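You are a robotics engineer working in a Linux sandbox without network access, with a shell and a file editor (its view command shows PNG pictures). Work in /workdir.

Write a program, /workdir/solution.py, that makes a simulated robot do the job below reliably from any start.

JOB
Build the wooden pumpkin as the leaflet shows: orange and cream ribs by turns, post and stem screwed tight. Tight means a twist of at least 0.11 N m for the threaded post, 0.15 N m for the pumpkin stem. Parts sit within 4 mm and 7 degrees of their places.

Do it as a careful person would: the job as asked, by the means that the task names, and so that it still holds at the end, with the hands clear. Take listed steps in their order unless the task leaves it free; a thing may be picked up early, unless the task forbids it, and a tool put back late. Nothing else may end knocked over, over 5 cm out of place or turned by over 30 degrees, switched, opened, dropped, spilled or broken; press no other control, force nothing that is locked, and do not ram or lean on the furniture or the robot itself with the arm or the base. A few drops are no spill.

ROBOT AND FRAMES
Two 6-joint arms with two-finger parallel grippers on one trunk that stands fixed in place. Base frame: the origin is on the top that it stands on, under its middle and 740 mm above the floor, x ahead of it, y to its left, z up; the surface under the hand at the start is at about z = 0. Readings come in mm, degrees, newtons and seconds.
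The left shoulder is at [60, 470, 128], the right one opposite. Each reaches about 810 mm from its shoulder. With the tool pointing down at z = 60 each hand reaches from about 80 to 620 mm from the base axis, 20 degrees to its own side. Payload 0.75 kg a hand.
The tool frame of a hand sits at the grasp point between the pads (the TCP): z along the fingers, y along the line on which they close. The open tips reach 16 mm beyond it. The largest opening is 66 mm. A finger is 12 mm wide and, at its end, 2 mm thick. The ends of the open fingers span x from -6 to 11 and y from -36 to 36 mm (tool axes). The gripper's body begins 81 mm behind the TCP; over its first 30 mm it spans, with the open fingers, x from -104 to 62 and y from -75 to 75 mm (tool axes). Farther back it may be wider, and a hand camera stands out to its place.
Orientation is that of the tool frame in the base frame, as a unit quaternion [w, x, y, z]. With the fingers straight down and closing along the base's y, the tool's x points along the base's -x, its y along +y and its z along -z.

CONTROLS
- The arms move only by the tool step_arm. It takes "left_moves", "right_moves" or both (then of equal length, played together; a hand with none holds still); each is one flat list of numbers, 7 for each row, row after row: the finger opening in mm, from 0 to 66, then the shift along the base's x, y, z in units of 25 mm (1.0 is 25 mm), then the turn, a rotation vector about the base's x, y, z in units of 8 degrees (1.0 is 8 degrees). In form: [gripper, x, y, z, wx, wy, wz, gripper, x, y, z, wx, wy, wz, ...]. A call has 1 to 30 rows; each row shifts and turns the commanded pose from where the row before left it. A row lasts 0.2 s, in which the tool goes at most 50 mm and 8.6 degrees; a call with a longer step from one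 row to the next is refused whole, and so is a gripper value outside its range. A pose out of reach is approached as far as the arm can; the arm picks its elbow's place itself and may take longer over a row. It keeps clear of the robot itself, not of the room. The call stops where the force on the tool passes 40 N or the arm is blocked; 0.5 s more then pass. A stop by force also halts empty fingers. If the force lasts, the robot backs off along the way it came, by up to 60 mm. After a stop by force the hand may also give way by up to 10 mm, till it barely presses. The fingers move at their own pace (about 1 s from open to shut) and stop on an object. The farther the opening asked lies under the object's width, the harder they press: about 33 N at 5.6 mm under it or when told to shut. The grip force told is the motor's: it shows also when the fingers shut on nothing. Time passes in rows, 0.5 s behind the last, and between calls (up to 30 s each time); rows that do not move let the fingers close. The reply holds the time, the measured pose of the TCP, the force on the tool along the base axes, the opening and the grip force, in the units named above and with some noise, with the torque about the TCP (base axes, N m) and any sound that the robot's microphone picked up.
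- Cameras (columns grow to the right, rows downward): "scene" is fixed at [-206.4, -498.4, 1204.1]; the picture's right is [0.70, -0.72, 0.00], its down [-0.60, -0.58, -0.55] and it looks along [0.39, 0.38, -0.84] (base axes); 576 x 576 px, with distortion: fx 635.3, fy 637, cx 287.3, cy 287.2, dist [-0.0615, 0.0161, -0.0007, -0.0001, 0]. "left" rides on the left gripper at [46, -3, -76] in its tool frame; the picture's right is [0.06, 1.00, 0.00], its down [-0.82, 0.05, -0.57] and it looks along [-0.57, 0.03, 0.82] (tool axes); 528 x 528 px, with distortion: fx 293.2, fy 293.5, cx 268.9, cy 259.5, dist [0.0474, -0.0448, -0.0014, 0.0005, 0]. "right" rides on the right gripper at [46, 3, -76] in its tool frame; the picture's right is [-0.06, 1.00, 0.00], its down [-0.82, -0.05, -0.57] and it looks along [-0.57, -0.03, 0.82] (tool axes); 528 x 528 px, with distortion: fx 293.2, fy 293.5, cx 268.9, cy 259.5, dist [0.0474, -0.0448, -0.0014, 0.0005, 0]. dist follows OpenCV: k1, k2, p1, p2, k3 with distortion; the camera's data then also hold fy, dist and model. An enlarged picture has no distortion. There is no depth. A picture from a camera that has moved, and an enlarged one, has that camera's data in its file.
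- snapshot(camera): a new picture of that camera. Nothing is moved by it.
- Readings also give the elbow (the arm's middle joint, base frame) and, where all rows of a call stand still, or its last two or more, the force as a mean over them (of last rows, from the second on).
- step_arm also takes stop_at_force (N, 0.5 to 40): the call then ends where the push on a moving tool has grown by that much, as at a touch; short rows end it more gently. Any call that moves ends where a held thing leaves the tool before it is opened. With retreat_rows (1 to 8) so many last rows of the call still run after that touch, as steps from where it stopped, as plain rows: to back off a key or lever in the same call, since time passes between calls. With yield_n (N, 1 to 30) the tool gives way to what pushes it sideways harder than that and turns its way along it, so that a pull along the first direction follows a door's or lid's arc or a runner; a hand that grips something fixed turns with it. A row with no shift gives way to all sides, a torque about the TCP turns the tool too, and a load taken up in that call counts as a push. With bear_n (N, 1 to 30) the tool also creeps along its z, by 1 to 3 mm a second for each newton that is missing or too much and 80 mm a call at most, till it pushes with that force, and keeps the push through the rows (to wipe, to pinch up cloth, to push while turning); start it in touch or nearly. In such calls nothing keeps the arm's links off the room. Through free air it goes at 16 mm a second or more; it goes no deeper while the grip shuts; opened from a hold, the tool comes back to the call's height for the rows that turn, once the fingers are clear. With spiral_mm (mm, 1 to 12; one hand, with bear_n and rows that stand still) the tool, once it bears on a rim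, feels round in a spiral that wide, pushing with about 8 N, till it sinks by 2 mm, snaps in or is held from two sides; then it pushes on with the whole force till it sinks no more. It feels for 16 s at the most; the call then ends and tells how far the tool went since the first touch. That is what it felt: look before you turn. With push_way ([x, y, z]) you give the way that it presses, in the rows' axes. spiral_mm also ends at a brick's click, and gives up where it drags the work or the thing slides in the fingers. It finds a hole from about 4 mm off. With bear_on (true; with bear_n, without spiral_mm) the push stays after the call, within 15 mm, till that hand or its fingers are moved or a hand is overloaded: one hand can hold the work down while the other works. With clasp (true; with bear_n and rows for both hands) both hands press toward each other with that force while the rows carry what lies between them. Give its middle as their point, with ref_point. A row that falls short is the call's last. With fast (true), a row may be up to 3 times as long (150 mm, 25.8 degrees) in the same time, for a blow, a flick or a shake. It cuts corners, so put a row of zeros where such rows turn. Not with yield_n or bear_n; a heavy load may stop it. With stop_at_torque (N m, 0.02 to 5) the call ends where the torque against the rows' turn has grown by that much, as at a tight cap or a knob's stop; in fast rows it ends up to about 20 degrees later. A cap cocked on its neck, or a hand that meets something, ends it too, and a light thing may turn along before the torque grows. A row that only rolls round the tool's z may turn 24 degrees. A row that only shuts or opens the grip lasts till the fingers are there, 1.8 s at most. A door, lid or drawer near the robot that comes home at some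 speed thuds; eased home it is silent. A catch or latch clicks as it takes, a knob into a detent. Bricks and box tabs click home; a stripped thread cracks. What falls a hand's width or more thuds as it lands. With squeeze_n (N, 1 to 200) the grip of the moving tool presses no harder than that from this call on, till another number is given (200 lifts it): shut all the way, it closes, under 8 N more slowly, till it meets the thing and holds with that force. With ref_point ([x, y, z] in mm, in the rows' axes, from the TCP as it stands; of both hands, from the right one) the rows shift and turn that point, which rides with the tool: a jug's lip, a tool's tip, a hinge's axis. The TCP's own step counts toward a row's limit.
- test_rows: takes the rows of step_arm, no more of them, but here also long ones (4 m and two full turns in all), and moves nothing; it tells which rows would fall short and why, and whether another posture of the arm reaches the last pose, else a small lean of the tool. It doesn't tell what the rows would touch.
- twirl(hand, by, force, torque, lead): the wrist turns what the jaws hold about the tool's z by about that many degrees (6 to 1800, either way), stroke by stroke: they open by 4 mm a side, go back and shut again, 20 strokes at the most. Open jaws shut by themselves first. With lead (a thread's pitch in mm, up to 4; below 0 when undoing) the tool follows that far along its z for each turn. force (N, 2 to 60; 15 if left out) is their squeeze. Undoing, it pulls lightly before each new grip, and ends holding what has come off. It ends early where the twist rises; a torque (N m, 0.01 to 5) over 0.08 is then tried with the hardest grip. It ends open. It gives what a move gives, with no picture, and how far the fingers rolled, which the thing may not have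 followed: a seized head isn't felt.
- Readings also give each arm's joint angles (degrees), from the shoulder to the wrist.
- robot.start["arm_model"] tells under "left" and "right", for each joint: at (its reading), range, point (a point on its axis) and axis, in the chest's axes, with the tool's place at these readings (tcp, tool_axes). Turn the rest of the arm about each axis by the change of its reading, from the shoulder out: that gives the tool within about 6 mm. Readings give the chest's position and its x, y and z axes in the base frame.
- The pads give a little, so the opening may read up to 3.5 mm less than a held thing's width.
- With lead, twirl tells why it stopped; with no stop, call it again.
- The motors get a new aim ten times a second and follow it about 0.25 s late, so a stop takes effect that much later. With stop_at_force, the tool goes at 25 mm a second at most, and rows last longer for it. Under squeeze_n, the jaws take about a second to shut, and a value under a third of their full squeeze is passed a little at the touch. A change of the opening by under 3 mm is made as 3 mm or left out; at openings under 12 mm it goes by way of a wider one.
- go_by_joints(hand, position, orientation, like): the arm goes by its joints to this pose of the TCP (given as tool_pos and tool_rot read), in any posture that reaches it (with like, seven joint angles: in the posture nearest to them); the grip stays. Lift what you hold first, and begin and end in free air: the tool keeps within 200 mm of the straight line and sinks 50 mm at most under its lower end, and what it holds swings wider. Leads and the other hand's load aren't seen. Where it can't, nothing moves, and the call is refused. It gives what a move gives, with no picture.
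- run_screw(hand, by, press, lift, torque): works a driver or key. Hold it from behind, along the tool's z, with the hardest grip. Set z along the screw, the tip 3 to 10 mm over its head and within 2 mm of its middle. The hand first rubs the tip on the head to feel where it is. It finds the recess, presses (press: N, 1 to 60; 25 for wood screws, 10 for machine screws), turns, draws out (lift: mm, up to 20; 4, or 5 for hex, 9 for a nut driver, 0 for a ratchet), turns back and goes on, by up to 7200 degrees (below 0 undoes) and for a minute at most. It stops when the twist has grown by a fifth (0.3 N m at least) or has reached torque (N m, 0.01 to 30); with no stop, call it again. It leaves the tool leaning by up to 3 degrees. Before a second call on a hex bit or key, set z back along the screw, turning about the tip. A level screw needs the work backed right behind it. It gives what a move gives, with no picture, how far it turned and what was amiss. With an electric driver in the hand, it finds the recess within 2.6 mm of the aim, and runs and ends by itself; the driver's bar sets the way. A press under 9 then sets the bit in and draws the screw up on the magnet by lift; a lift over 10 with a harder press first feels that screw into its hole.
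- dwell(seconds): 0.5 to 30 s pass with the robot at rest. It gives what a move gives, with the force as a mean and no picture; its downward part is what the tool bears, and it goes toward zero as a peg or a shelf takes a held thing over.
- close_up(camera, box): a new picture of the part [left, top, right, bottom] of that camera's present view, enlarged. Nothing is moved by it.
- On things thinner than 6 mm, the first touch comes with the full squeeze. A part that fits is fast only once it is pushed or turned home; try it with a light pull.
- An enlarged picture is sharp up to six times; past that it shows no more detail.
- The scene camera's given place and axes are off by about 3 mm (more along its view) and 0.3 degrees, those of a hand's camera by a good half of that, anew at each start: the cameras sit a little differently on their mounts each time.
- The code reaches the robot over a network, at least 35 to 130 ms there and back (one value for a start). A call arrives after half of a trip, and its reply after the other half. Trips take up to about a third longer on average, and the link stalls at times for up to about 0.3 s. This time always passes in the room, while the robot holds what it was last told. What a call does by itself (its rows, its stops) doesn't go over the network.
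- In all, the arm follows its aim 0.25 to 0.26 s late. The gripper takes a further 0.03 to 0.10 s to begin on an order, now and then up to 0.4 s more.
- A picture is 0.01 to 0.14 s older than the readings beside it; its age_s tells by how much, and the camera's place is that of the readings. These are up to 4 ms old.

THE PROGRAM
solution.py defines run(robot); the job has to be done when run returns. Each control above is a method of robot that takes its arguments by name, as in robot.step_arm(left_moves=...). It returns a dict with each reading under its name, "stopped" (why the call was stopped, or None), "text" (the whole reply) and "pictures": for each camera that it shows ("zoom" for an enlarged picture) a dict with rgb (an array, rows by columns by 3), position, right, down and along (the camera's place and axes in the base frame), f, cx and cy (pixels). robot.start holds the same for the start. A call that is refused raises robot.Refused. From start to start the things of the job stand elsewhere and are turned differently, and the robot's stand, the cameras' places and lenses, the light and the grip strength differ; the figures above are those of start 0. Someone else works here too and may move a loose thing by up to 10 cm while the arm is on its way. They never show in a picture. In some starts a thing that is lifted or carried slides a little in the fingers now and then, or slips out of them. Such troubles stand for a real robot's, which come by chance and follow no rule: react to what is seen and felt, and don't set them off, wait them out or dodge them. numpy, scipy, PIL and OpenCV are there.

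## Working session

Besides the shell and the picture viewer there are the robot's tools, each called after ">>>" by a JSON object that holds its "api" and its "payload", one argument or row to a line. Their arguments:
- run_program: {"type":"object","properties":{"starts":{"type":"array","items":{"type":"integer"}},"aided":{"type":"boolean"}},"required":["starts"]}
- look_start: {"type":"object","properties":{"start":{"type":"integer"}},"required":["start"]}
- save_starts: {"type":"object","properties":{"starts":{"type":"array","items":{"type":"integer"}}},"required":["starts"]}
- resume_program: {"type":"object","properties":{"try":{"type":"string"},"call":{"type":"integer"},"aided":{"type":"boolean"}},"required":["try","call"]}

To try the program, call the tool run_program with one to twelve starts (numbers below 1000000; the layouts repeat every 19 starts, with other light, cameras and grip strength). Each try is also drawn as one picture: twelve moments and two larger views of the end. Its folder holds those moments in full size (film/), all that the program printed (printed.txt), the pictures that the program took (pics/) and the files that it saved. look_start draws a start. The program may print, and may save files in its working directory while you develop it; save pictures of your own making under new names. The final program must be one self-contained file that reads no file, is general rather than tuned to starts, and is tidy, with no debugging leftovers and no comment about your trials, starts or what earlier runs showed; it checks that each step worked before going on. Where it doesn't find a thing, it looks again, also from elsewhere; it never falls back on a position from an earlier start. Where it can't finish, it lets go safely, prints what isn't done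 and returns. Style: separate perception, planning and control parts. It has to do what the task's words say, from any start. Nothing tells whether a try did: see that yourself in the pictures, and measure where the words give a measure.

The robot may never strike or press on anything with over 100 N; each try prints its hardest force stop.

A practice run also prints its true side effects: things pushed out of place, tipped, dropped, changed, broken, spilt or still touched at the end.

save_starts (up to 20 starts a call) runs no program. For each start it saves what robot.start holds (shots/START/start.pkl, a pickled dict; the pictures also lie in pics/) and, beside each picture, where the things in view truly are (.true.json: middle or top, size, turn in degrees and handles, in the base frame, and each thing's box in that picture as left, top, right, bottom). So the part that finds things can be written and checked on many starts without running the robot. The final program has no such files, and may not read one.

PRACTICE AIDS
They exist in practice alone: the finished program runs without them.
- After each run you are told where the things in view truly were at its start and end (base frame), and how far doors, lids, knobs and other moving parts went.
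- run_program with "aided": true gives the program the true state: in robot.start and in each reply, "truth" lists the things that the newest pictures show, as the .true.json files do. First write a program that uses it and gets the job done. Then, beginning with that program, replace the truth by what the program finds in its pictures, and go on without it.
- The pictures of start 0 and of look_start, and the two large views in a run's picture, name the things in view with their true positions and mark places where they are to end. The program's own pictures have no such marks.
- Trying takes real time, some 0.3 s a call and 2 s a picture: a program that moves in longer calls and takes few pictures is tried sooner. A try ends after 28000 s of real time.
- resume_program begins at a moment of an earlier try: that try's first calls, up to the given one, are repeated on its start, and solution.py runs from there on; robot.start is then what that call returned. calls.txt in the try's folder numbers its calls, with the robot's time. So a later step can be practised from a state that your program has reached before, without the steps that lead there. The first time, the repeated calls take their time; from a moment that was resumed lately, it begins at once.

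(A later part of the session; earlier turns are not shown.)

```bash
cd /workdir && wc -l src/* && cat src/a_math.py src/b_shapes.py src/c_kit.py
```

```text
   87 src/a_math.py
  155 src/b_shapes.py
   41 src/c_kit.py
  285 src/d_vision.py
  109 src/e_search.py
  120 src/f_world.py
  117 src/g_kinematics.py
  186 src/h_planning.py
  196 src/i_control.py
  167 src/j_eyes.py
  105 src/k_cell.py
  177 src/l_hands.py
   40 src/m_job.py
 1785 total
import itertools
from collections import namedtuple

import cv2
import numpy as np
from scipy.ndimage import minimum_filter1d
from scipy.optimize import least_squares, linear_sum_assignment
from scipy.spatial.transform import Rotation

# =====================================================================================
# Rigid motions. A pose is a 4 x 4 matrix; lengths are in mm, angles in degrees.
# =====================================================================================

DEG = np.pi / 180
UP = np.array([0.0, 0.0, 1.0])
TWIST_UNITS = np.array([1, 1, 1, DEG, DEG, DEG])


def pose(rotation=np.eye(3), place=(0, 0, 0)):
    result = np.eye(4)
    result[:3, :3] = rotation
    result[:3, 3] = place
    return result


def shift(x=0.0, y=0.0, z=0.0):
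    return pose(place=(x, y, z))


def turn(x=0.0, y=0.0, z=0.0):
    """The turn by a rotation vector."""
    return pose(cv2.Rodrigues(np.array([x, y, z], float) * DEG)[0])


def from_twist(twist):
    return shift(*twist[:3]) @ turn(*twist[3:])


def to_twist(motion):
    return np.r_[motion[:3, 3], Rotation.from_matrix(motion[:3, :3]).as_rotvec() / DEG]


def inverse(motion):
    return pose(motion[:3, :3].T, -motion[:3, :3].T @ motion[:3, 3])


def carry(motion, points):
    return np.asarray(points, float) @ motion[:3, :3].T + motion[:3, 3]


def unit(vectors):
    vectors = np.asarray(vectors, float)
    return vectors / (np.linalg.norm(vectors, axis=-1, keepdims=True) + 1e-12)


def length(vectors):
    return np.linalg.norm(vectors, axis=-1)


def squared_up(matrix):
    """The rotation nearest to a matrix of rounded axes."""
    u, _, vt = np.linalg.svd(matrix)
    return u @ vt


def bearing(vector):
    return np.arctan2(vector[1], vector[0]) / DEG


def wrap(angle, period=360.0):
    return (angle + period / 2) % period - period / 2


def angle_between(a, b):
    return np.arccos(np.clip(unit(a) @ unit(b), -1, 1)) / DEG


def tilt(motion):
    return angle_between(motion[:3, 2], UP)


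def upright(motion, height=None):
    """The same pose stood upright, and at this height if one is given."""
    x, y, z = motion[:3, 3]
    return shift(x, y, z if height is None else height) @ turn(z=bearing(motion[:3, 0]))


# =====================================================================================
# Shapes of the kit's parts
# =====================================================================================

class Section:
    """A flat outline with the signed distance to it (negative inside)."""
    MARGIN = 45.0

    def __init__(self, outline):
        outline = np.asarray(outline, float)
        self.step = max(0.25, np.ptp(outline, axis=0).max() / 600)
        self.low = outline.min(0) - self.MARGIN
        self.high = outline.max(0) + self.MARGIN
        columns, rows = np.ceil((self.high - self.low) / self.step).astype(int) + 1
        inside = np.zeros((rows, columns), np.uint8)
        cv2.fillPoly(inside, [np.round((outline - self.low) / self.step * 16).astype(np.int32)], 1, shift=4)
        self.field = self.step * (cv2.distanceTransform(1 - inside, cv2.DIST_L2, 5)
                                  - cv2.distanceTransform(inside, cv2.DIST_L2, 5) + inside)

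    def distance(self, a, b):
        ca, cb = np.clip(a, self.low[0], self.high[0]), np.clip(b, self.low[1], self.high[1])
        rows = np.rint((cb - self.low[1]) / self.step).astype(int)
        columns = np.rint((ca - self.low[0]) / self.step).astype(int)
        near, beyond = self.field[rows, columns], np.hypot(a - ca, b - cb)
        return np.where(beyond > 0, np.maximum(beyond + self.MARGIN, np.hypot(near, beyond)), near)


def along_outline(outline, spacing, closed=True):
    """Points spread along an anticlockwise outline, with its direction and outward normal there."""
    outline = np.asarray(outline, float)
    points, directions = [], []
    for start, end in zip(outline if closed else outline[:-1], np.roll(outline, -1, 0)):
        count = max(1, round(length(end - start) / spacing))
        points += [start + (end - start) * (k + 0.5) / count for k in range(count)]
        directions += [unit(end - start)] * count
    directions = np.array(directions)
    return np.array(points), directions, np.c_[directions[:, 1], -directions[:, 0]]


class Shape:
    """A solid as points on its edges. Each has a direction, the normals of two faces and a kind."""
    SMOOTH, SHARP, HOLE, OPENING = range(4)

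    def __init__(self):
        self.points, self.directions, self.normal_a, self.normal_b = (np.zeros((0, 3)) for _ in range(4))
        self.kinds = np.zeros(0, int)
        self.skin = np.zeros((0, 3))
        self.facets = []

    def add_edges(self, points, directions, normal_a, normal_b, kind):
        for name, values in (("points", points), ("directions", directions),
                             ("normal_a", normal_a), ("normal_b", normal_b)):
            setattr(self, name, np.r_[getattr(self, name), np.broadcast_to(values, points.shape)])
        self.kinds = np.r_[self.kinds, np.full(len(points), kind)]

    def add_hole(self, outline, height, place=np.eye(4), spacing=2.0, kind=HOLE):
        """The rim of a dark hole, or of an opening that light may show through, in a face that looks up."""
        points, directions, normals = along_outline(outline, spacing)
        raised = [np.c_[values, np.zeros(len(values))] for values in (points, directions, normals)]
        rotation = place[:3, :3].T
        self.add_edges(carry(place, raised[0] + height * UP), raised[1] @ rotation, UP, raised[2] @ rotation, kind)
        return self

    def finish(self, corners):
        self.low, self.high = corners.min(0), corners.max(0)
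        self.middle = (self.low + self.high) / 2
        self.radius = length(corners - self.middle).max()


class Prism(Shape):
    """An anticlockwise outline drawn out from `near` to `far`; `axes` are its two axes and the third one."""

    def __init__(self, outline, near, far, axes=np.eye(3), spacing=3.0):
        super().__init__()
        outline = np.asarray(outline, float)
        self.section, self.axes, self.near, self.far = Section(outline), np.asarray(axes, float), near, far

        def place(flat, depth=0.0):
            return np.c_[flat, np.broadcast_to(depth, len(flat))] @ self.axes

        points, directions, normals = along_outline(outline, spacing)
        for depth, side in ((near, -1), (far, 1)):
            self.add_edges(place(points, depth), place(directions), side * self.axes[2], place(normals), self.SHARP)
        sides = unit(np.roll(outline, -1, 0) - outline)
        outward = np.c_[sides[:, 1], -sides[:, 0]]
        for part in np.arange(0.5, 2 * round((far - near) / 2 / spacing + 0.49)):
            depth = near + (far - near) * part / (2 * round((far - near) / 2 / spacing + 0.49))
            self.add_edges(place(outline, depth), self.axes[2], place(outward), place(np.roll(outward, 1, 0)),
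                           self.SMOOTH)
        front, back = place(outline, near), place(outline, far)
        self.facets = [front[None], back[None], np.stack([front, np.roll(front, -1, 0), np.roll(back, -1, 0), back], 1)]
        grid = np.mgrid[tuple(slice(a, b, spacing) for a, b in zip(outline.min(0), outline.max(0)))].reshape(2, -1).T
        self.skin = place(grid[self.section.distance(*grid.T) < -1.5], (near + far) / 2)
        self.finish(np.r_[front, back])

    def distance(self, points):
        a, b, c = np.moveaxis(points @ self.axes.T, -1, 0)
        flat, deep = self.section.distance(a, b), np.maximum(self.near - c, c - self.far)
        return np.where((flat > 0) & (deep > 0), np.hypot(flat, deep), np.maximum(flat, deep))


class Lathe(Shape):
    """A profile of (radius, height) points, from the bottom to the top, turned about z."""

    def __init__(self, profile, spacing=3.0, sides=48):
        super().__init__()
        profile = np.asarray(profile, float)
        self.section = Section(np.r_[profile, profile[::-1] * [-1, 1]])

        def spin(flat, angles):
            flat = np.atleast_2d(flat)[:, None]
            return np.stack(np.broadcast_arrays(flat[..., 0] * np.cos(angles), flat[..., 0] * np.sin(angles),
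                                                flat[..., 1]), -1).reshape(-1, 3)

        angles = np.arange(sides) * 2 * np.pi / sides
        points, directions, normals = along_outline(profile, spacing, closed=False)
        self.add_edges(spin(points, angles), spin(directions, angles), spin(normals, angles - np.pi / sides),
                       spin(normals, angles + np.pi / sides), self.SMOOTH)
        ways = unit(np.diff(profile, axis=0))
        outward = np.r_[[[0, -1]], np.c_[ways[:, 1], -ways[:, 0]], [[0, 1]]]
        for corner, below, above in zip(profile, outward, outward[1:]):
            count = max(16, round(2 * np.pi * corner[0] / spacing))
            ring = np.arange(count) * 2 * np.pi / count
            self.add_edges(spin(corner, ring), spin([1, 0], ring + np.pi / 2), spin(below, ring), spin(above, ring),
                           self.SHARP if below @ above < 0.5 else self.SMOOTH)
        rings = spin(profile, angles[::2]).reshape(len(profile), -1, 3)
        beside = np.roll(rings, -1, 1)
        self.facets = [rings, np.stack([rings[:-1], beside[:-1], beside[1:], rings[1:]], 2).reshape(-1, 4, 3)]
        self.skin = spin(points * [0.6, 1], angles[::8])
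        self.finish(rings.reshape(-1, 3))

    def distance(self, points):
        return self.section.distance(np.hypot(points[..., 0], points[..., 1]), points[..., 2])


def rectangle(x0, x1, y0, y1):
    return np.array([(x0, y0), (x1, y0), (x1, y1), (x0, y1)], float)


def circle(radius, corners=24):
    angles = np.arange(corners) * 2 * np.pi / corners
    return radius * np.c_[np.cos(angles), np.sin(angles)]


def rounded_block(size_x, size_y, height, corner=8.0):
    arcs = [np.sign(arc[1]) * [size_x / 2 - corner, size_y / 2 - corner] + arc
            for arc in (np.roll(circle(corner, 12), -3 * k, 0)[:4] for k in range(4))]
    return Prism(np.concatenate(arcs), 0, height, spacing=5.0)


def plate(outline, spacing):
    """A 6 mm thick part that stands in its own xz plane."""
    return Prism(outline, -3, 3, axes=[(1, 0, 0), (0, 0, 1), (0, -1, 0)], spacing=spacing)


# =====================================================================================
# The kit. Ribs and leaves have their origin on the tenon's shoulder and x pointing outward,
# the base has its origin in the middle of its top, and all else in the middle of its foot.
# =====================================================================================

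BASE_TOP, SLOT_RADIUS, STUD_HEIGHT = 24.0, 70.0, 14.0
POST_WOOD, POST_HEIGHT = 126.0, 150.0
CROWN_SEAT, CROWN_HEIGHT, LEAF_RADIUS = 116.0, 21.0, 21.0
RIB_TENON, LEAF_TENON = 16.0, 12.0
HOLDER_TOP, HOLDER_PITCH, POST_FOOT = 22.0, 44.0, 6.0
THREAD_TRAVEL, LEAFLET_HEIGHT = 5.5, 240.0
POST_TWIST, STEM_TWIST = 0.11, 0.15

BASE = Lathe([(97.4, -BASE_TOP + 1), (97.4, 0)], spacing=5.0)
for _slot in range(8):
    BASE.add_hole(rectangle(SLOT_RADIUS - 14.3, SLOT_RADIUS + 14.3, -3.3, 3.3), 0, turn(z=45 * _slot))
STUD = Lathe([(3.9, 0), (3.9, STUD_HEIGHT - 1), (2.9, STUD_HEIGHT)], spacing=1.5, sides=24)
POST = Lathe([(10, 0), (10, 23), (8.7, 28), (10, 33), (10, 88), (8.7, 93), (10, 98), (10, POST_WOOD)], spacing=2.0)
POST_STUD = Lathe([(3.9, POST_WOOD), (3.9, POST_HEIGHT - 1), (2.9, POST_HEIGHT)], spacing=1.5, sides=24)
CROWN = Lathe([(29, 0), (29, CROWN_HEIGHT)], spacing=2.0).add_hole(circle(4.6), CROWN_HEIGHT, kind=Shape.OPENING)
for _slot in range(2):
    CROWN.add_hole(rectangle(LEAF_RADIUS - 4.9, LEAF_RADIUS + 4.9, -3.3, 3.3), CROWN_HEIGHT,
                   turn(z=180 * _slot), spacing=1.0, kind=Shape.OPENING)
STEM = Lathe([(12.2, 0), (12.2, 11), (10.3, 28), (7.8, 44)], spacing=1.5)
RIB = plate([
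    (13, -15.6), (13.9, -14.7), (13.9, 0.2), (22.1, 6), (29.1, 13.4), (34.6, 22.1), (38.7, 31.6), (41.4, 41.3),
    (42.7, 51.5), (42.9, 61.8), (41.9, 72.1), (39.7, 82), (36.1, 91.6), (31.3, 100.4), (25, 108.3), (17.9, 115),
    (9.5, 120.6), (0, 125), (-10, 127.5), (-20.3, 127.8), (-30, 124.4), (-36.6, 115.8), (-46.9, 115.8),
    (-46.9, 123.2), (-49, 125.8), (-56, 125.8), (-56, 100.4), (-35, 102.8), (-25.2, 103.5), (-14.5, 103),
    (-4.5, 100), (3.8, 93.8), (10.1, 85.1), (14.3, 75.2), (16.4, 64.9), (16.6, 54.1), (15.3, 43.4), (12.4, 32.8),
    (7.9, 22.8), (2.1, 13.6), (-5.1, 5.9), (-13.9, -0.3), (-13.9, -14.7), (-13, -15.6)], spacing=2.5)
LEAF = plate([
    (3.5, -12), (4.5, -11), (4.5, 0), (6.6, 0), (15.1, 13.8), (18.3, 10.7), (21.6, 1.4), (26.2, 9.8), (25.8, 14.6),
    (35.7, 10.4), (37.6, 13.8), (49.2, 15.3), (41.4, 20.8), (41.2, 24.6), (32.1, 27.6), (43.6, 32.9), (41.2, 36),
    (45.6, 47.1), (34.1, 44.1), (31.3, 47.2), (24.7, 37.1), (22.9, 45.4), (19.4, 46), (14.5, 55.2), (11.3, 43.3),
    (7.7, 41.8), (10.9, 31.4), (6.1, 32.4), (-2.3, 28.9), (6.1, 24.6), (8.7, 21), (-3.9, 7.5), (-5.6, 0),
    (-4.5, 0), (-4.5, -11), (-3.5, -12)], spacing=1.5)
LONG_RACK, SHORT_RACK = rounded_block(100, 220, HOLDER_TOP), rounded_block(100, 180, HOLDER_TOP)
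LEAF_BLOCK = rounded_block(60, 90, HOLDER_TOP)
```

```bash
cd /workdir && cat src/d_vision.py
```

```text
# =====================================================================================
# Perception: pictures, and fitting shapes to their edges
# =====================================================================================

class Frame:
    """A pose that rides on a parent frame."""

    def __init__(self, local, parent=None):
        self.local, self.parent = local, parent

    def world(self):
        return self.local if self.parent is None else self.parent.world() @ self.local

    def put(self, place):
        self.local = place if self.parent is None else inverse(self.parent.world()) @ place

    def attach(self, parent):
        place, self.parent = self.world(), parent
        self.put(place)

    def chain(self):
        return [self] + ([] if self.parent is None else self.parent.chain())


class Body:
    """A shape of one material on a frame."""

    def __init__(self, shape, frame, material=None):
        self.shape, self.frame, self.material = shape, frame, material

    def world(self):
        return self.frame.world()


def picture_pose(picture):
    return pose(squared_up(np.c_[picture["right"], picture["down"], picture["along"]]), picture["position"])


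def sample(image, pixels):
    """The values of an image at any array of pixels."""
    count = pixels.size // 2
    grid = np.zeros((count // 64 + 1, 64, 2), np.float32)
    grid.reshape(-1, 2)[:count] = pixels.reshape(-1, 2)
    values = cv2.remap(image, grid, None, cv2.INTER_LINEAR, borderMode=cv2.BORDER_REPLICATE)
    return values.reshape(-1, *image.shape[2:])[:count].reshape(pixels.shape[:-1] + image.shape[2:])


class View:
    """One picture, its lens, and the frame of the camera that took it."""
    GREY = np.array([0.13, -0.06])
    COLOURS = {"table": (0, 0, 0), "paper": (0.35, 0.14, -0.09), "pine": (0, 0.31, -0.36), "cream": (0, 0.25, -0.29),
               "walnut": (-0.35, 0.41, -0.35), "bark": (-0.5, 0.34, -0.42), "orange": (-0.4, 0.69, -0.71),
               "green": (-0.45, 0.03, -0.49)}

    def __init__(self, picture, frame, table_colour=None):
        self.rgb, self.frame = picture["rgb"], frame
        self.size = np.array(self.rgb.shape[1::-1])
        self.focal = np.array([picture["f"], picture.get("fy", picture["f"])], float)
        self.centre = np.array([picture["cx"], picture["cy"]], float)
        self.distortion = np.array(picture.get("dist", np.zeros(5)), float)
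        logs = np.log(cv2.GaussianBlur(self.rgb.astype(np.float32), (0, 0), 0.6) + 10)
        red, green, blue = np.moveaxis(logs, -1, 0)
        self.features = np.dstack([0.35 * red + 0.5 * green + 0.15 * blue, red - green, blue - green])
        self.table_colour = self.find_table_colour() if table_colour is None else table_colour
        self.masks = {}

    def find_table_colour(self):
        """Lightness, redness and blueness of the table top, against which all colours are judged."""
        pixels = self.project(np.mgrid[60:560:10, -560:560:10, 0:1].reshape(3, -1).T)
        colours = sample(self.features, pixels[self.contains(pixels)])
        coolness = colours[:, 2] - colours[:, 1]
        return np.median(colours[coolness >= np.percentile(coolness, 90) - 0.08], 0)

    def mask(self, material):
        """How much each pixel looks like this material, from 0 to 1."""
        if material not in self.masks:
            colour = np.array(self.COLOURS[material])
            hue, depth = unit(colour[1:] - self.GREY), length(colour[1:] - self.GREY)
            scales = np.array([[1 / 0.45, 0, 0], [0, *hue / (0.025 + 0.17 * depth)],
                               [0, *hue[::-1] * [-1, 1] / (0.027 + 0.05 * depth)]], np.float32)
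            apart = (((self.features - (self.table_colour + colour).astype(np.float32)) @ scales.T) ** 2).sum(-1)
            self.masks[material] = 1 / (1 + (apart / 5) ** 3)
        return self.masks[material]

    def eye(self):
        return self.frame.world()[:3, 3]

    def project(self, points, own=np.eye(4)):
        """The pixels of points given in the pose `own`."""
        seen = carry(inverse(self.frame.world()) @ own, points)
        flat = np.clip(seen[..., :2] / np.maximum(seen[..., 2:], 1e-3), -20, 20)
        if self.distortion.any():
            k1, k2, p1, p2, _ = self.distortion
            x, y = flat[..., 0], flat[..., 1]
            r2 = np.minimum(x * x + y * y, 1.7)
            flat = flat * (1 + r2 * (k1 + k2 * r2))[..., None] + np.stack(
                [2 * p1 * x * y + p2 * (r2 + 2 * x * x), p1 * (r2 + 2 * y * y) + 2 * p2 * x * y], -1)
        return flat * self.focal + self.centre

    def contains(self, pixels, border=3):
        return ((pixels >= border) & (pixels <= self.size - 1 - border)).all(-1)

    def scale(self, point):
        """Pixels to the millimetre at a point."""
        return self.focal[0] / max(carry(inverse(self.frame.world()), point)[2], 1.0)

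    def covered(self, bodies=(), balls=()):
        """Which pixels show one of these bodies or balls (x, y, z, radius)."""
        result = np.zeros(self.rgb.shape[:2], np.uint8)
        ahead = inverse(self.frame.world())
        for body in bodies:
            if carry(ahead @ body.world(), body.shape.middle)[2] > body.shape.radius / 2:
                for facet in itertools.chain(*(self.project(group, body.world()) for group in body.shape.facets)):
                    cv2.fillPoly(result, [np.round(facet).astype(np.int32)], 1)
        for *middle, radius in balls:
            if carry(ahead, middle)[2] > 1.2 * radius:
                cv2.circle(result, np.round(self.project(middle)).astype(int), round(radius * self.scale(middle)), 1, -1)
        return result > 0


class Blockers:
    """The bodies, and the balls (x, y, z, radius) of the arms, that may stand in a camera's way."""

    def __init__(self, bodies=(), balls=np.zeros((0, 4))):
        self.bodies, self.balls = bodies, balls

    def hide(self, points, eye, owner=None, margin=1.0):
        balls = self.balls[length(self.balls[:, :3] - eye) > self.balls[:, 3] + 4]
        middles, rays = balls[:, :3] - eye, points - eye
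        along = np.clip(unit(rays) @ middles.T, 0, length(rays)[:, None])
        apart = (middles ** 2).sum(1) + along * (along - 2 * unit(rays) @ middles.T)
        result = (apart < (balls[:, 3] + margin) ** 2).any(1)
        for body in self.bodies:
            shape, into = body.shape, inverse(body.world())
            grow = -0.6 if body is owner else margin
            starts = carry(into, points)
            ways = carry(into, eye) - starts
            ways = np.where(np.abs(ways) < 1e-6, 1e-6, ways)
            one, other = (shape.low - grow - starts) / ways, (shape.high + grow - starts) / ways
            enter = np.maximum(np.minimum(one, other).max(1), (0 if body is owner else 4 * margin) / length(ways))
            leave = np.minimum(np.maximum(one, other).min(1), 1)
            crossing = np.flatnonzero((enter < leave) & ~result)
            if len(crossing):
                steps = enter[crossing, None] + (leave - enter)[crossing, None] * np.linspace(0.02, 0.98, 24)
                inside = shape.distance(starts[crossing, None] + steps[..., None] * ways[crossing, None]) < grow
                result[crossing] = inside.any(1)
        return result


def edges_seen(shape, eye):
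    """The edge points that face an eye, given in the shape's frame; the ways out across them; the outer ones."""
    toward = unit(eye - shape.points)
    facing_a, facing_b = (shape.normal_a * toward).sum(1), (shape.normal_b * toward).sum(1)
    rim = shape.kinds >= Shape.HOLE
    outer = ~rim & ((facing_a > 0) != (facing_b > 0))
    crease = (shape.kinds == Shape.SHARP) & (np.minimum(facing_a, facing_b) > 0.2)
    index = np.flatnonzero((outer | crease | (rim & (facing_a > 0.15)))
                           & (np.abs((shape.directions * toward).sum(1)) < 0.97))
    outward = shape.normal_b[index] + shape.normal_a[index] * ~rim[index, None]
    across = unit(np.cross(shape.directions[index], toward[index]))
    return index, across * np.where((across * outward).sum(1) < 0, -1, 1)[:, None], outer[index]


class Contour:
    """The edge points of a body that one view should show, and where the picture has them."""
    STEP = 0.5

    def __init__(self, body, view, blockers):
        self.body, self.view = body, view
        shape, own = body.shape, body.world()
        index, across, outer = edges_seen(shape, carry(inverse(own), view.eye()))
        lifted = shape.points[index] + 1.5 * (shape.kinds[index, None] >= Shape.HOLE) * UP
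        shown = view.contains(view.project(shape.points[index], own))
        shown[shown] = ~blockers.hide(carry(own, lifted[shown]), view.eye(), owner=body)
        self.index, self.across, self.outer = index[shown], across[shown], outer[shown]
        self.points, self.directions = shape.points[self.index], shape.directions[self.index]
        self.dark, self.rim = shape.kinds[self.index] == Shape.HOLE, shape.kinds[self.index] >= Shape.HOLE
        self.scale = view.scale(carry(own, shape.middle))

    def match(self, millimetres):
        """Look across each edge point, this far to either side, for the edge in the picture."""
        view, own = self.view, self.body.world()
        self.reach = reach = np.clip(millimetres * self.scale, 2, 40)
        pixels = view.project(self.points, own)
        ways = unit(view.project(self.points + 0.2 * self.directions, own) - pixels)
        normals = np.c_[ways[:, 1], -ways[:, 0]]
        normals *= np.sign(((view.project(self.points + 0.2 * self.across, own) - pixels) * normals).sum(1))[:, None]
        offsets = np.arange(-np.ceil(reach) - 2.5, np.ceil(reach) + 2.6, self.STEP)
        lines = pixels[:, None] + offsets[:, None] * normals[:, None]
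        profile = sum(sample(view.features, lines + side * ways[:, None]) for side in (-1.2, 0, 1.2)) / 3
        step = profile[:, 7:-3] - profile[:, 3:-7]
        contrast = np.where(self.dark[:, None], np.maximum(step[..., 0], 0), length(step * [1.0, 2.5, 1.5]))
        score = contrast / (contrast + 0.15)
        if self.body.material:
            likeness = sample(view.mask(self.body.material), lines)
            inside, outside = likeness[:, 1:-9], likeness[:, 9:-1]
            score *= np.where(self.rim[:, None], 0.4 + 0.6 * outside,
                              (0.3 + 0.7 * inside) * np.where(self.outer[:, None], 1 - 0.3 * outside, 0.7))
        offsets = offsets[5:-5]
        peak = np.zeros(contrast.shape, bool)
        peak[:, 1:-1] = (contrast[:, 1:-1] >= contrast[:, :-2]) & (contrast[:, 1:-1] > contrast[:, 2:])
        score *= peak & (contrast > 0.05)
        rows, best = np.arange(len(pixels)), np.argmax(score * np.exp(-0.7 * (offsets / reach) ** 2), 1)
        left, middle, right = (contrast[rows, np.clip(best + k, 0, len(offsets) - 1)] for k in (-1, 0, 1))
        nudge = np.clip(0.5 * (left - right) / np.minimum(left - 2 * middle + right, -1e-6), -0.5, 0.5)
        self.normals, self.strength = normals, score[rows, best]
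        self.found = pixels + normals * (offsets[best] + self.STEP * nudge)[:, None]

    def misses(self):
        return ((self.found - self.view.project(self.points, self.body.world())) * self.normals).sum(1)

    def hits(self):
        return (np.abs(self.misses()) < max(1.3, 0.5 * self.scale)) & (self.strength > 0.12)

    def slopes(self, frames):
        """How the edge points move across their edges, in pixels, as each of the frames shifts and turns."""
        camera, places = self.view.frame.world(), carry(self.body.world(), self.points)
        seen = carry(inverse(camera), places)
        scaled = self.normals * self.view.focal / seen[:, 2:]
        pull = np.c_[scaled, -(scaled * seen[:, :2]).sum(1) / seen[:, 2]] @ camera[:3, :3].T
        result = np.zeros((len(places), len(frames), 6))
        for k, frame in enumerate(frames):
            sign = (frame in self.body.frame.chain()) - (frame in self.view.frame.chain())
            if sign:
                own = frame.world()
                result[:, k] = sign * TWIST_UNITS * np.c_[pull @ own[:3, :3],
                                                          np.cross(places - own[:3, 3], pull) @ own[:3, :3]]
        return result.reshape(len(places), -1)


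class Fit:
    """Moves frames till the bodies' edges lie on the edges in all the views.

    `slacks` tells for each frame that may move how far off it may be, in mm and degrees of its own axes.
    `reach` is how many mm off the edges may be at first.
    """

    def __init__(self, views, bodies, slacks, blockers, reach=6.0):
        self.frames, self.starts = list(slacks), [frame.local for frame in slacks]
        self.changes = np.zeros((len(slacks), 6))
        self.prior = 1 / np.maximum(np.concatenate(list(slacks.values())), 1e-3) ** 2
        reaches = [0.8, 0.8]
        while reaches[0] < reach:
            reaches.insert(0, 1.5 * reaches[0])
        for count, reach in enumerate(reaches):
            if count % 3 == 0:
                contours = [Contour(body, view, blockers) for view in views for body in bodies]
                self.contours = [contour for contour in contours if len(contour.points)]
            for contour in self.contours:
                contour.match(reach)
            for share in (1.5, 1.0, 0.7):
                self._improve(share)

    def _improve(self, share):
        matrix, vector = np.diag(self.prior), -self.prior * self.changes.ravel()
        for contour in self.contours:
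            misses, slopes, limit = contour.misses(), contour.slopes(self.frames), share * contour.reach
            weights = 2 * contour.strength * np.maximum(1 - (misses / limit) ** 2, 0) ** 2 / max(1.0, limit / 2) ** 2
            matrix += slopes.T @ (weights[:, None] * slopes)
            vector += slopes.T @ (weights * misses)
        self.information = matrix
        self.changes += np.linalg.solve(matrix, vector).reshape(-1, 6)
        for frame, start, change in zip(self.frames, self.starts, self.changes):
            frame.local = start @ from_twist(change)

    def undo(self):
        for frame, start in zip(self.frames, self.starts):
            frame.local = start

    def doubt(self, body, point, other):
        """How unsure the level offset is between a point of one body and another body, in mm."""
        place, slopes = carry(body.world(), point), []
        for frame in self.frames:
            sign, own = (frame in body.frame.chain()) - (frame in other.frame.chain()), frame.world()
            slopes.append(sign * TWIST_UNITS * np.c_[own[:3, :3], np.cross(own[:3, :3].T, place - own[:3, 3]).T])
        level = np.concatenate(slopes, 1)[:2]
        return np.sqrt(np.linalg.eigvalsh(level @ np.linalg.solve(self.information, level.T)).max())

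    def support(self, body, view=None, rims=False):
        """The share of a body's outline, or of its holes' rims, that lies on an edge; few points count less."""
        hits = np.concatenate([np.zeros(8)] + [c.hits()[c.rim if rims else c.outer] for c in self.contours
                                               if c.body is body and view in (None, c.view)])
        return hits.mean()
```

```bash
cd /workdir && cat src/e_search.py src/f_world.py
```

```text
# =====================================================================================
# Perception: searching a picture for a thing by its colour and outline
# =====================================================================================

def first(items):
    return items[0]


def thinned(values, most):
    return values[np.linspace(0, len(values) - 1, min(most, len(values))).astype(int)]


class Search:
    """Rates poses of a frame by whether its bodies' colours show inside their outlines and not just outside."""

    def __init__(self, view, frame, bodies, unseen=None, taken=None):
        """`unseen` marks the pixels that an arm may cover, `taken` those that other things account for."""
        self.view, self.bodies = view, bodies
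        self.offsets = [inverse(frame.world()) @ body.world() for body in bodies]
        self.unseen = np.zeros(view.rgb.shape[:2], np.float32) if unseen is None else unseen.astype(np.float32)
        self.masks = {body.material: view.mask(body.material) * (1 if taken is None else ~taken) for body in bodies}

    def rate(self, places, blur):
        """Scores, up to 1, for poses that all look much the same from the camera; `blur` is their spacing."""
        view, typical, scores, weights = self.view, places[len(places) // 2], [], []
        for body, offset in zip(self.bodies, self.offsets):
            shape, own = body.shape, typical @ offset
            index, across, outer = edges_seen(shape, carry(inverse(own), view.eye()))
            edge, across = thinned(shape.points[index[outer]], 40), thinned(across[outer], 40)
            margin = max(blur, 1.5 / view.scale(carry(own, shape.middle)))
            inside = np.r_[edge - min(margin, (shape.high - shape.low).min() / 2) * across, thinned(shape.skin, 20)]
            points = carry(offset, np.r_[inside, edge + 1.3 * margin * across])
            pixels = view.project(points @ np.swapaxes(places[:, :3, :3], 1, 2) + places[:, None, :3, 3])
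            likeness = sample(self.masks[body.material], pixels)
            counts = view.contains(pixels, 0) * np.maximum(1 - sample(self.unseen, pixels), likeness)
            means = [(likeness * counts)[:, part].sum(1) / (0.75 * counts[:, part].sum(1) + 0.25 * count)
                     for part, count in ((slice(len(inside)), len(inside)), (slice(len(inside), None), len(edge) + 1))]
            scores.append(means[0] * (1 - means[1]))
            weights.append(np.sqrt(shape.radius))
        return np.average(scores, 0, weights)

    def on_ground(self, rests, spots, step, turn_step):
        """The best score and pose among the poses `rests`, `turn_step` apart, moved to the `spots`, `step` apart."""
        view, body, found = self.view, self.bodies[0], []
        middle = carry(rests[0] @ self.offsets[0], body.shape.middle)
        width = int(np.clip(1.2 * body.shape.radius * view.scale(spots.mean(0)), 3, 99))
        pixels = view.project(spots + middle * UP)
        likely = sample(cv2.blur(self.masks[body.material], (width, width)), pixels) > 0.08
        spots = spots[likely & view.contains(pixels, -width)]
        tiles = np.round(spots[:, :2] / (0.3 * view.eye()[2]))
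        for tile in np.unique(tiles, axis=0):
            near = spots[(tiles == tile).all(1)]
            for rest in rests:
                places = np.repeat(rest[None], len(near), 0)
                places[:, :3, 3] += near
                scores = self.rate(places, 0.6 * step)
                found.append((scores.max(), places[scores.argmax()]))
        steps = [step / 2, step / 2, 0, 0, 0, turn_step / 2]
        found = [self.polish(place, steps, pose(place[:3, :3].T))
                 for _, place in sorted(found, key=first, reverse=True)[:5]]
        return max(found, key=first, default=(0.0, rests[0]))

    def polish(self, place, steps, pivot=np.eye(4), rounds=3):
        """Improve a pose by ever smaller `steps` along and about the axes of `pivot`, a pose in its own frame."""
        steps = np.array(steps, float)
        twists = np.array(list(itertools.product(*((-1, 0, 1) if step else (0,) for step in steps))))
        for _ in range(rounds):
            moves = np.array([pivot @ from_twist(twist * steps) @ inverse(pivot) for twist in twists])
            for _ in range(4):
                scores = self.rate(place @ moves, 0.7 * steps[:3].max())
                if scores.max() <= scores[len(moves) // 2]:
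                    break
                place = place @ moves[scores.argmax()]
            steps /= 2
        return scores.max(), place


def ground_spots(middle, half_sizes, step):
    xs, ys = (np.arange(-(half // step), half // step + 1) * step + at for at, half in zip(middle, half_sizes))
    return np.stack(np.broadcast_arrays(xs[:, None], ys, 0.0), -1).reshape(-1, 3)


def slot_bearing(view, place, radius, height, count):
    """The turn about z that puts the x axis of `place` on one of `count` evenly spread holes."""
    angles = np.arange(0, 360, 1.0)
    ring = np.c_[np.cos(angles * DEG), np.sin(angles * DEG), 0 * angles]
    pixels = view.project(np.array([ring * radius * part + height * UP for part in (0.88, 1, 1.12)]), place)
    colours = sample(view.features, pixels)
    around = np.median([np.roll(colours, round(by / radius), 1) for by in np.linspace(-700, 700, 9)], 0)
    odd = np.minimum(length(colours - around), 0.6) * view.contains(pixels)
    folded = odd.mean(0).reshape(count, -1).mean(0)
    return float(np.argmax(sum(np.roll(folded, by) for by in range(-int(160 / radius), int(160 / radius) + 1))))


def find_leaflet(view, unseen):
    """The outline of all the ground that the leaflet covers in this view, if it shows."""
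    step = 5.0
    spots = ground_spots((550, 0), (200, 500), step)
    pixels = view.project(spots)
    light = view.features[..., 0] > view.table_colour[0] + 0.1
    paper = (sample(view.mask("paper") * (light & ~unseen), pixels) > 0.5) & view.contains(pixels)
    paper = paper.reshape(len(np.unique(spots[:, 0])), -1).astype(np.uint8)
    count, labels, sizes, _ = cv2.connectedComponentsWithStats(cv2.morphologyEx(paper, cv2.MORPH_OPEN, np.ones((4, 4))))
    large = [k for k in range(1, count) if sizes[k, cv2.CC_STAT_AREA] * step ** 2 > 3000]
    if not large:
        return None
    return cv2.convexHull(spots[np.isin(labels, large).ravel(), :2].astype(np.float32))[:, 0].astype(float)


# =====================================================================================
# What is known of the table
# =====================================================================================

Grasp = namedtuple("Grasp", "place width cost")


def grasp(x, z, lean, width, cost=0.0, heading=0.0):
    """Both ways round of a grasp that closes along y and comes from above, leaning toward +x."""
    return [Grasp(turn(z=heading) @ shift(x, 0, z) @ turn(y=180 + lean) @ turn(z=flip), width,
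                  cost + (min(abs(lean), 90) / 35) ** 2) for flip in (0, 180)]


def edge_grasps(x, z, across, width):
    """Grasps with the fingertips on the edges of a plate that lies flat; they close at an angle to its x."""
    return [Grasp(shift(x, 0, z) @ turn(y=-across) @ turn(x=side) @ turn(z=flip) @ shift(z=-14.5), width, 10.0)
            for side in (90, -90) for flip in (90, -90)]


def spun(rest, step=15):
    return [turn(z=angle) @ rest for angle in range(0, 360, step)]


class Kind:
    """What is known of a sort of thing.

    `rests` are the poses in which it stays on the table, and `slots` the radius, height and number of its slots.
    A part's `tip` goes in first, `depth` deep. A `round` part may be turned at will; it is screwed down the last bit.
    """

    def __init__(self, shapes, rests, grasps=(), tip=(0, 0, 0), depth=0.0, round=False, slots=None):
        self.shapes, self.rests, self.grasps, self.slots = shapes, rests, sum(grasps, []), slots
        self.tip, self.depth, self.round = np.array(tip, float), depth, round
        self.turns = spun(np.eye(4)) if round else [np.eye(4)]
        self.entry = depth - round * THREAD_TRAVEL
        points = np.concatenate([shape.points for shape in shapes])
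        self.points = points[np.unique(np.round(points / 9), axis=0, return_index=True)[1]]


BASE_KIND = Kind([BASE, STUD], [shift(z=BASE_TOP)], slots=(SLOT_RADIUS, 0, 8))
PLATE_RESTS = spun(shift(z=3) @ turn(x=90), 12) + spun(shift(z=3) @ turn(x=-90), 12)
RIB_KIND = Kind([RIB], PLATE_RESTS, [
    *(grasp(-8, 117, lean, 6) for lean in (-30, -20, -10, 0, 10, 20, 30)),
    *(grasp(9, 108, lean, 6, 0.2) for lean in (10, 20, 30, 40, 50)),
    *(grasp(25, 86, lean, 6, 0.6) for lean in (40, 55, 70)),
    *(grasp(-28, 116, lean, 6, 1.0) for lean in (-45, -30, -15)),
    grasp(31, 58, 90, 6, 3.0), edge_grasps(29.7, 58, 0, 26.3), edge_grasps(21, 26, -27, 27)],
    tip=(0, 0, -RIB_TENON), depth=RIB_TENON)
LEAF_KIND = Kind([LEAF], PLATE_RESTS, [
    *(grasp(20, 35, lean, 6) for lean in (-20, -10, 0, 10, 20)),
    *(grasp(27, 32, lean, 6, 0.3) for lean in (30, 45, 60)),
    grasp(33, 24, 90, 6, 2.0), edge_grasps(6.5, 10, -38, 12)],
    tip=(0, 0, -LEAF_TENON), depth=LEAF_TENON)
POST_KIND = Kind([POST, POST_STUD], spun(shift(z=10) @ turn(y=90), 10), [
    *(grasp(0, 114, lean, 20) for lean in (0, 10, 20, 30)),
    *(grasp(0, height, lean, 20, 1.0) for height in (55, 75) for lean in (45, 60, 75, 90))],
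    depth=STUD_HEIGHT, round=True)
STEM_KIND = Kind([STEM], [np.eye(4), *spun(shift(z=12.5) @ turn(y=96), 24)], [
    *(grasp(0, 25, lean, 23) for lean in (0, 10, 20, 30)),
    *(grasp(0, 14, lean, 24, 1.0) for lean in (60, 75, 90, 105))],
    depth=POST_HEIGHT - CROWN_SEAT - CROWN_HEIGHT, round=True)
CROWN_KIND = Kind([CROWN], [np.eye(4)], [
    grasp(8 * np.sin(lean * DEG), 13 + 8 * np.cos(lean * DEG), lean, 58, 0, heading)
    for heading in np.arange(0, 360, 11.25) for lean in (0, 15, 30, 45, 90, 180)],
    tip=(0, 0, 10), depth=POST_HEIGHT - POST_WOOD, slots=(LEAF_RADIUS, CROWN_HEIGHT, 2))


class Thing:
    """A part, a holder or the base. Things that stand in another one, or are held, ride on its frame."""

    def __init__(self, name, kind, material, holder=None, along=0.0, height=0.0):
        self.name, self.kind, self.material = name, kind, material
        self.frame = Frame(shift(0, along * HOLDER_PITCH, height), holder and holder.frame)
        self.bodies = [Body(shape, self.frame, None if count else material) for count, shape in enumerate(kind.shapes)]
        self.body = self.bodies[0]

    def world(self):
        return self.frame.world()

    def points(self):
        return carry(self.world(), self.kind.points)


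class World:
    """The things of the job, as far as they have been found, and the fixed obstacles."""

    def __init__(self, shoulders):
        self.base = Thing("base", BASE_KIND, "walnut")
        self.holders = long_rack, short_rack, block = [
            Thing(name, Kind([shape], spun(np.eye(4), 12)), "pine")
            for name, shape in (("long rack", LONG_RACK), ("short rack", SHORT_RACK), ("leaf block", LEAF_BLOCK))]
        self.ribs = [Thing(f"{colour} rib", RIB_KIND, colour, rack, start + k, HOLDER_TOP)
                     for rack, start, colours in ((long_rack, -2, "orange orange cream cream"),
                                                  (short_rack, -1.5, "orange cream orange cream"))
                     for k, colour in enumerate(colours.split())]
        self.leaves = [Thing("leaf", LEAF_KIND, "green", block, along, HOLDER_TOP) for along in (-0.5, 0.5)]
        self.post = Thing("post", POST_KIND, "walnut", long_rack, 2, POST_FOOT)
        self.crown, self.stem = Thing("crown", CROWN_KIND, "green"), Thing("stem", STEM_KIND, "bark")
        self.things = [self.base, *self.holders, *self.ribs, *self.leaves, self.post, self.crown, self.stem]
        self.missing = [thing for thing in self.things if thing.frame.parent is None]
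        pedestal = Lathe([(105, 0), (105, 20), (72, 30), (62, 150)], spacing=20, sides=12)
        self.fixtures = [Body(Lathe([(48, 0), (48, 70), (26, 90), (26, 900)], spacing=40, sides=12), Frame(np.eye(4))),
                         *(Body(pedestal, Frame(shift(x, y))) for x, y, _ in shoulders)]

    def add_obstacle(self, outline, height):
        self.fixtures.append(Body(Prism(outline, 0, height, spacing=40), Frame(np.eye(4))))

    def group(self, thing):
        """A thing and all that rides on it."""
        return [thing] + [other for other in self.things if other is not thing and thing.frame in other.frame.chain()]

    def carrier(self, thing):
        """The thing that stands on the table and bears this one; else this one."""
        return next((other for other in self.things if other.frame is thing.frame.chain()[-1]), thing)

    def bodies(self, without=()):
        return self.fixtures + [body for thing in self.things for body in thing.bodies
                                if thing not in without and self.carrier(thing) not in self.missing]
```

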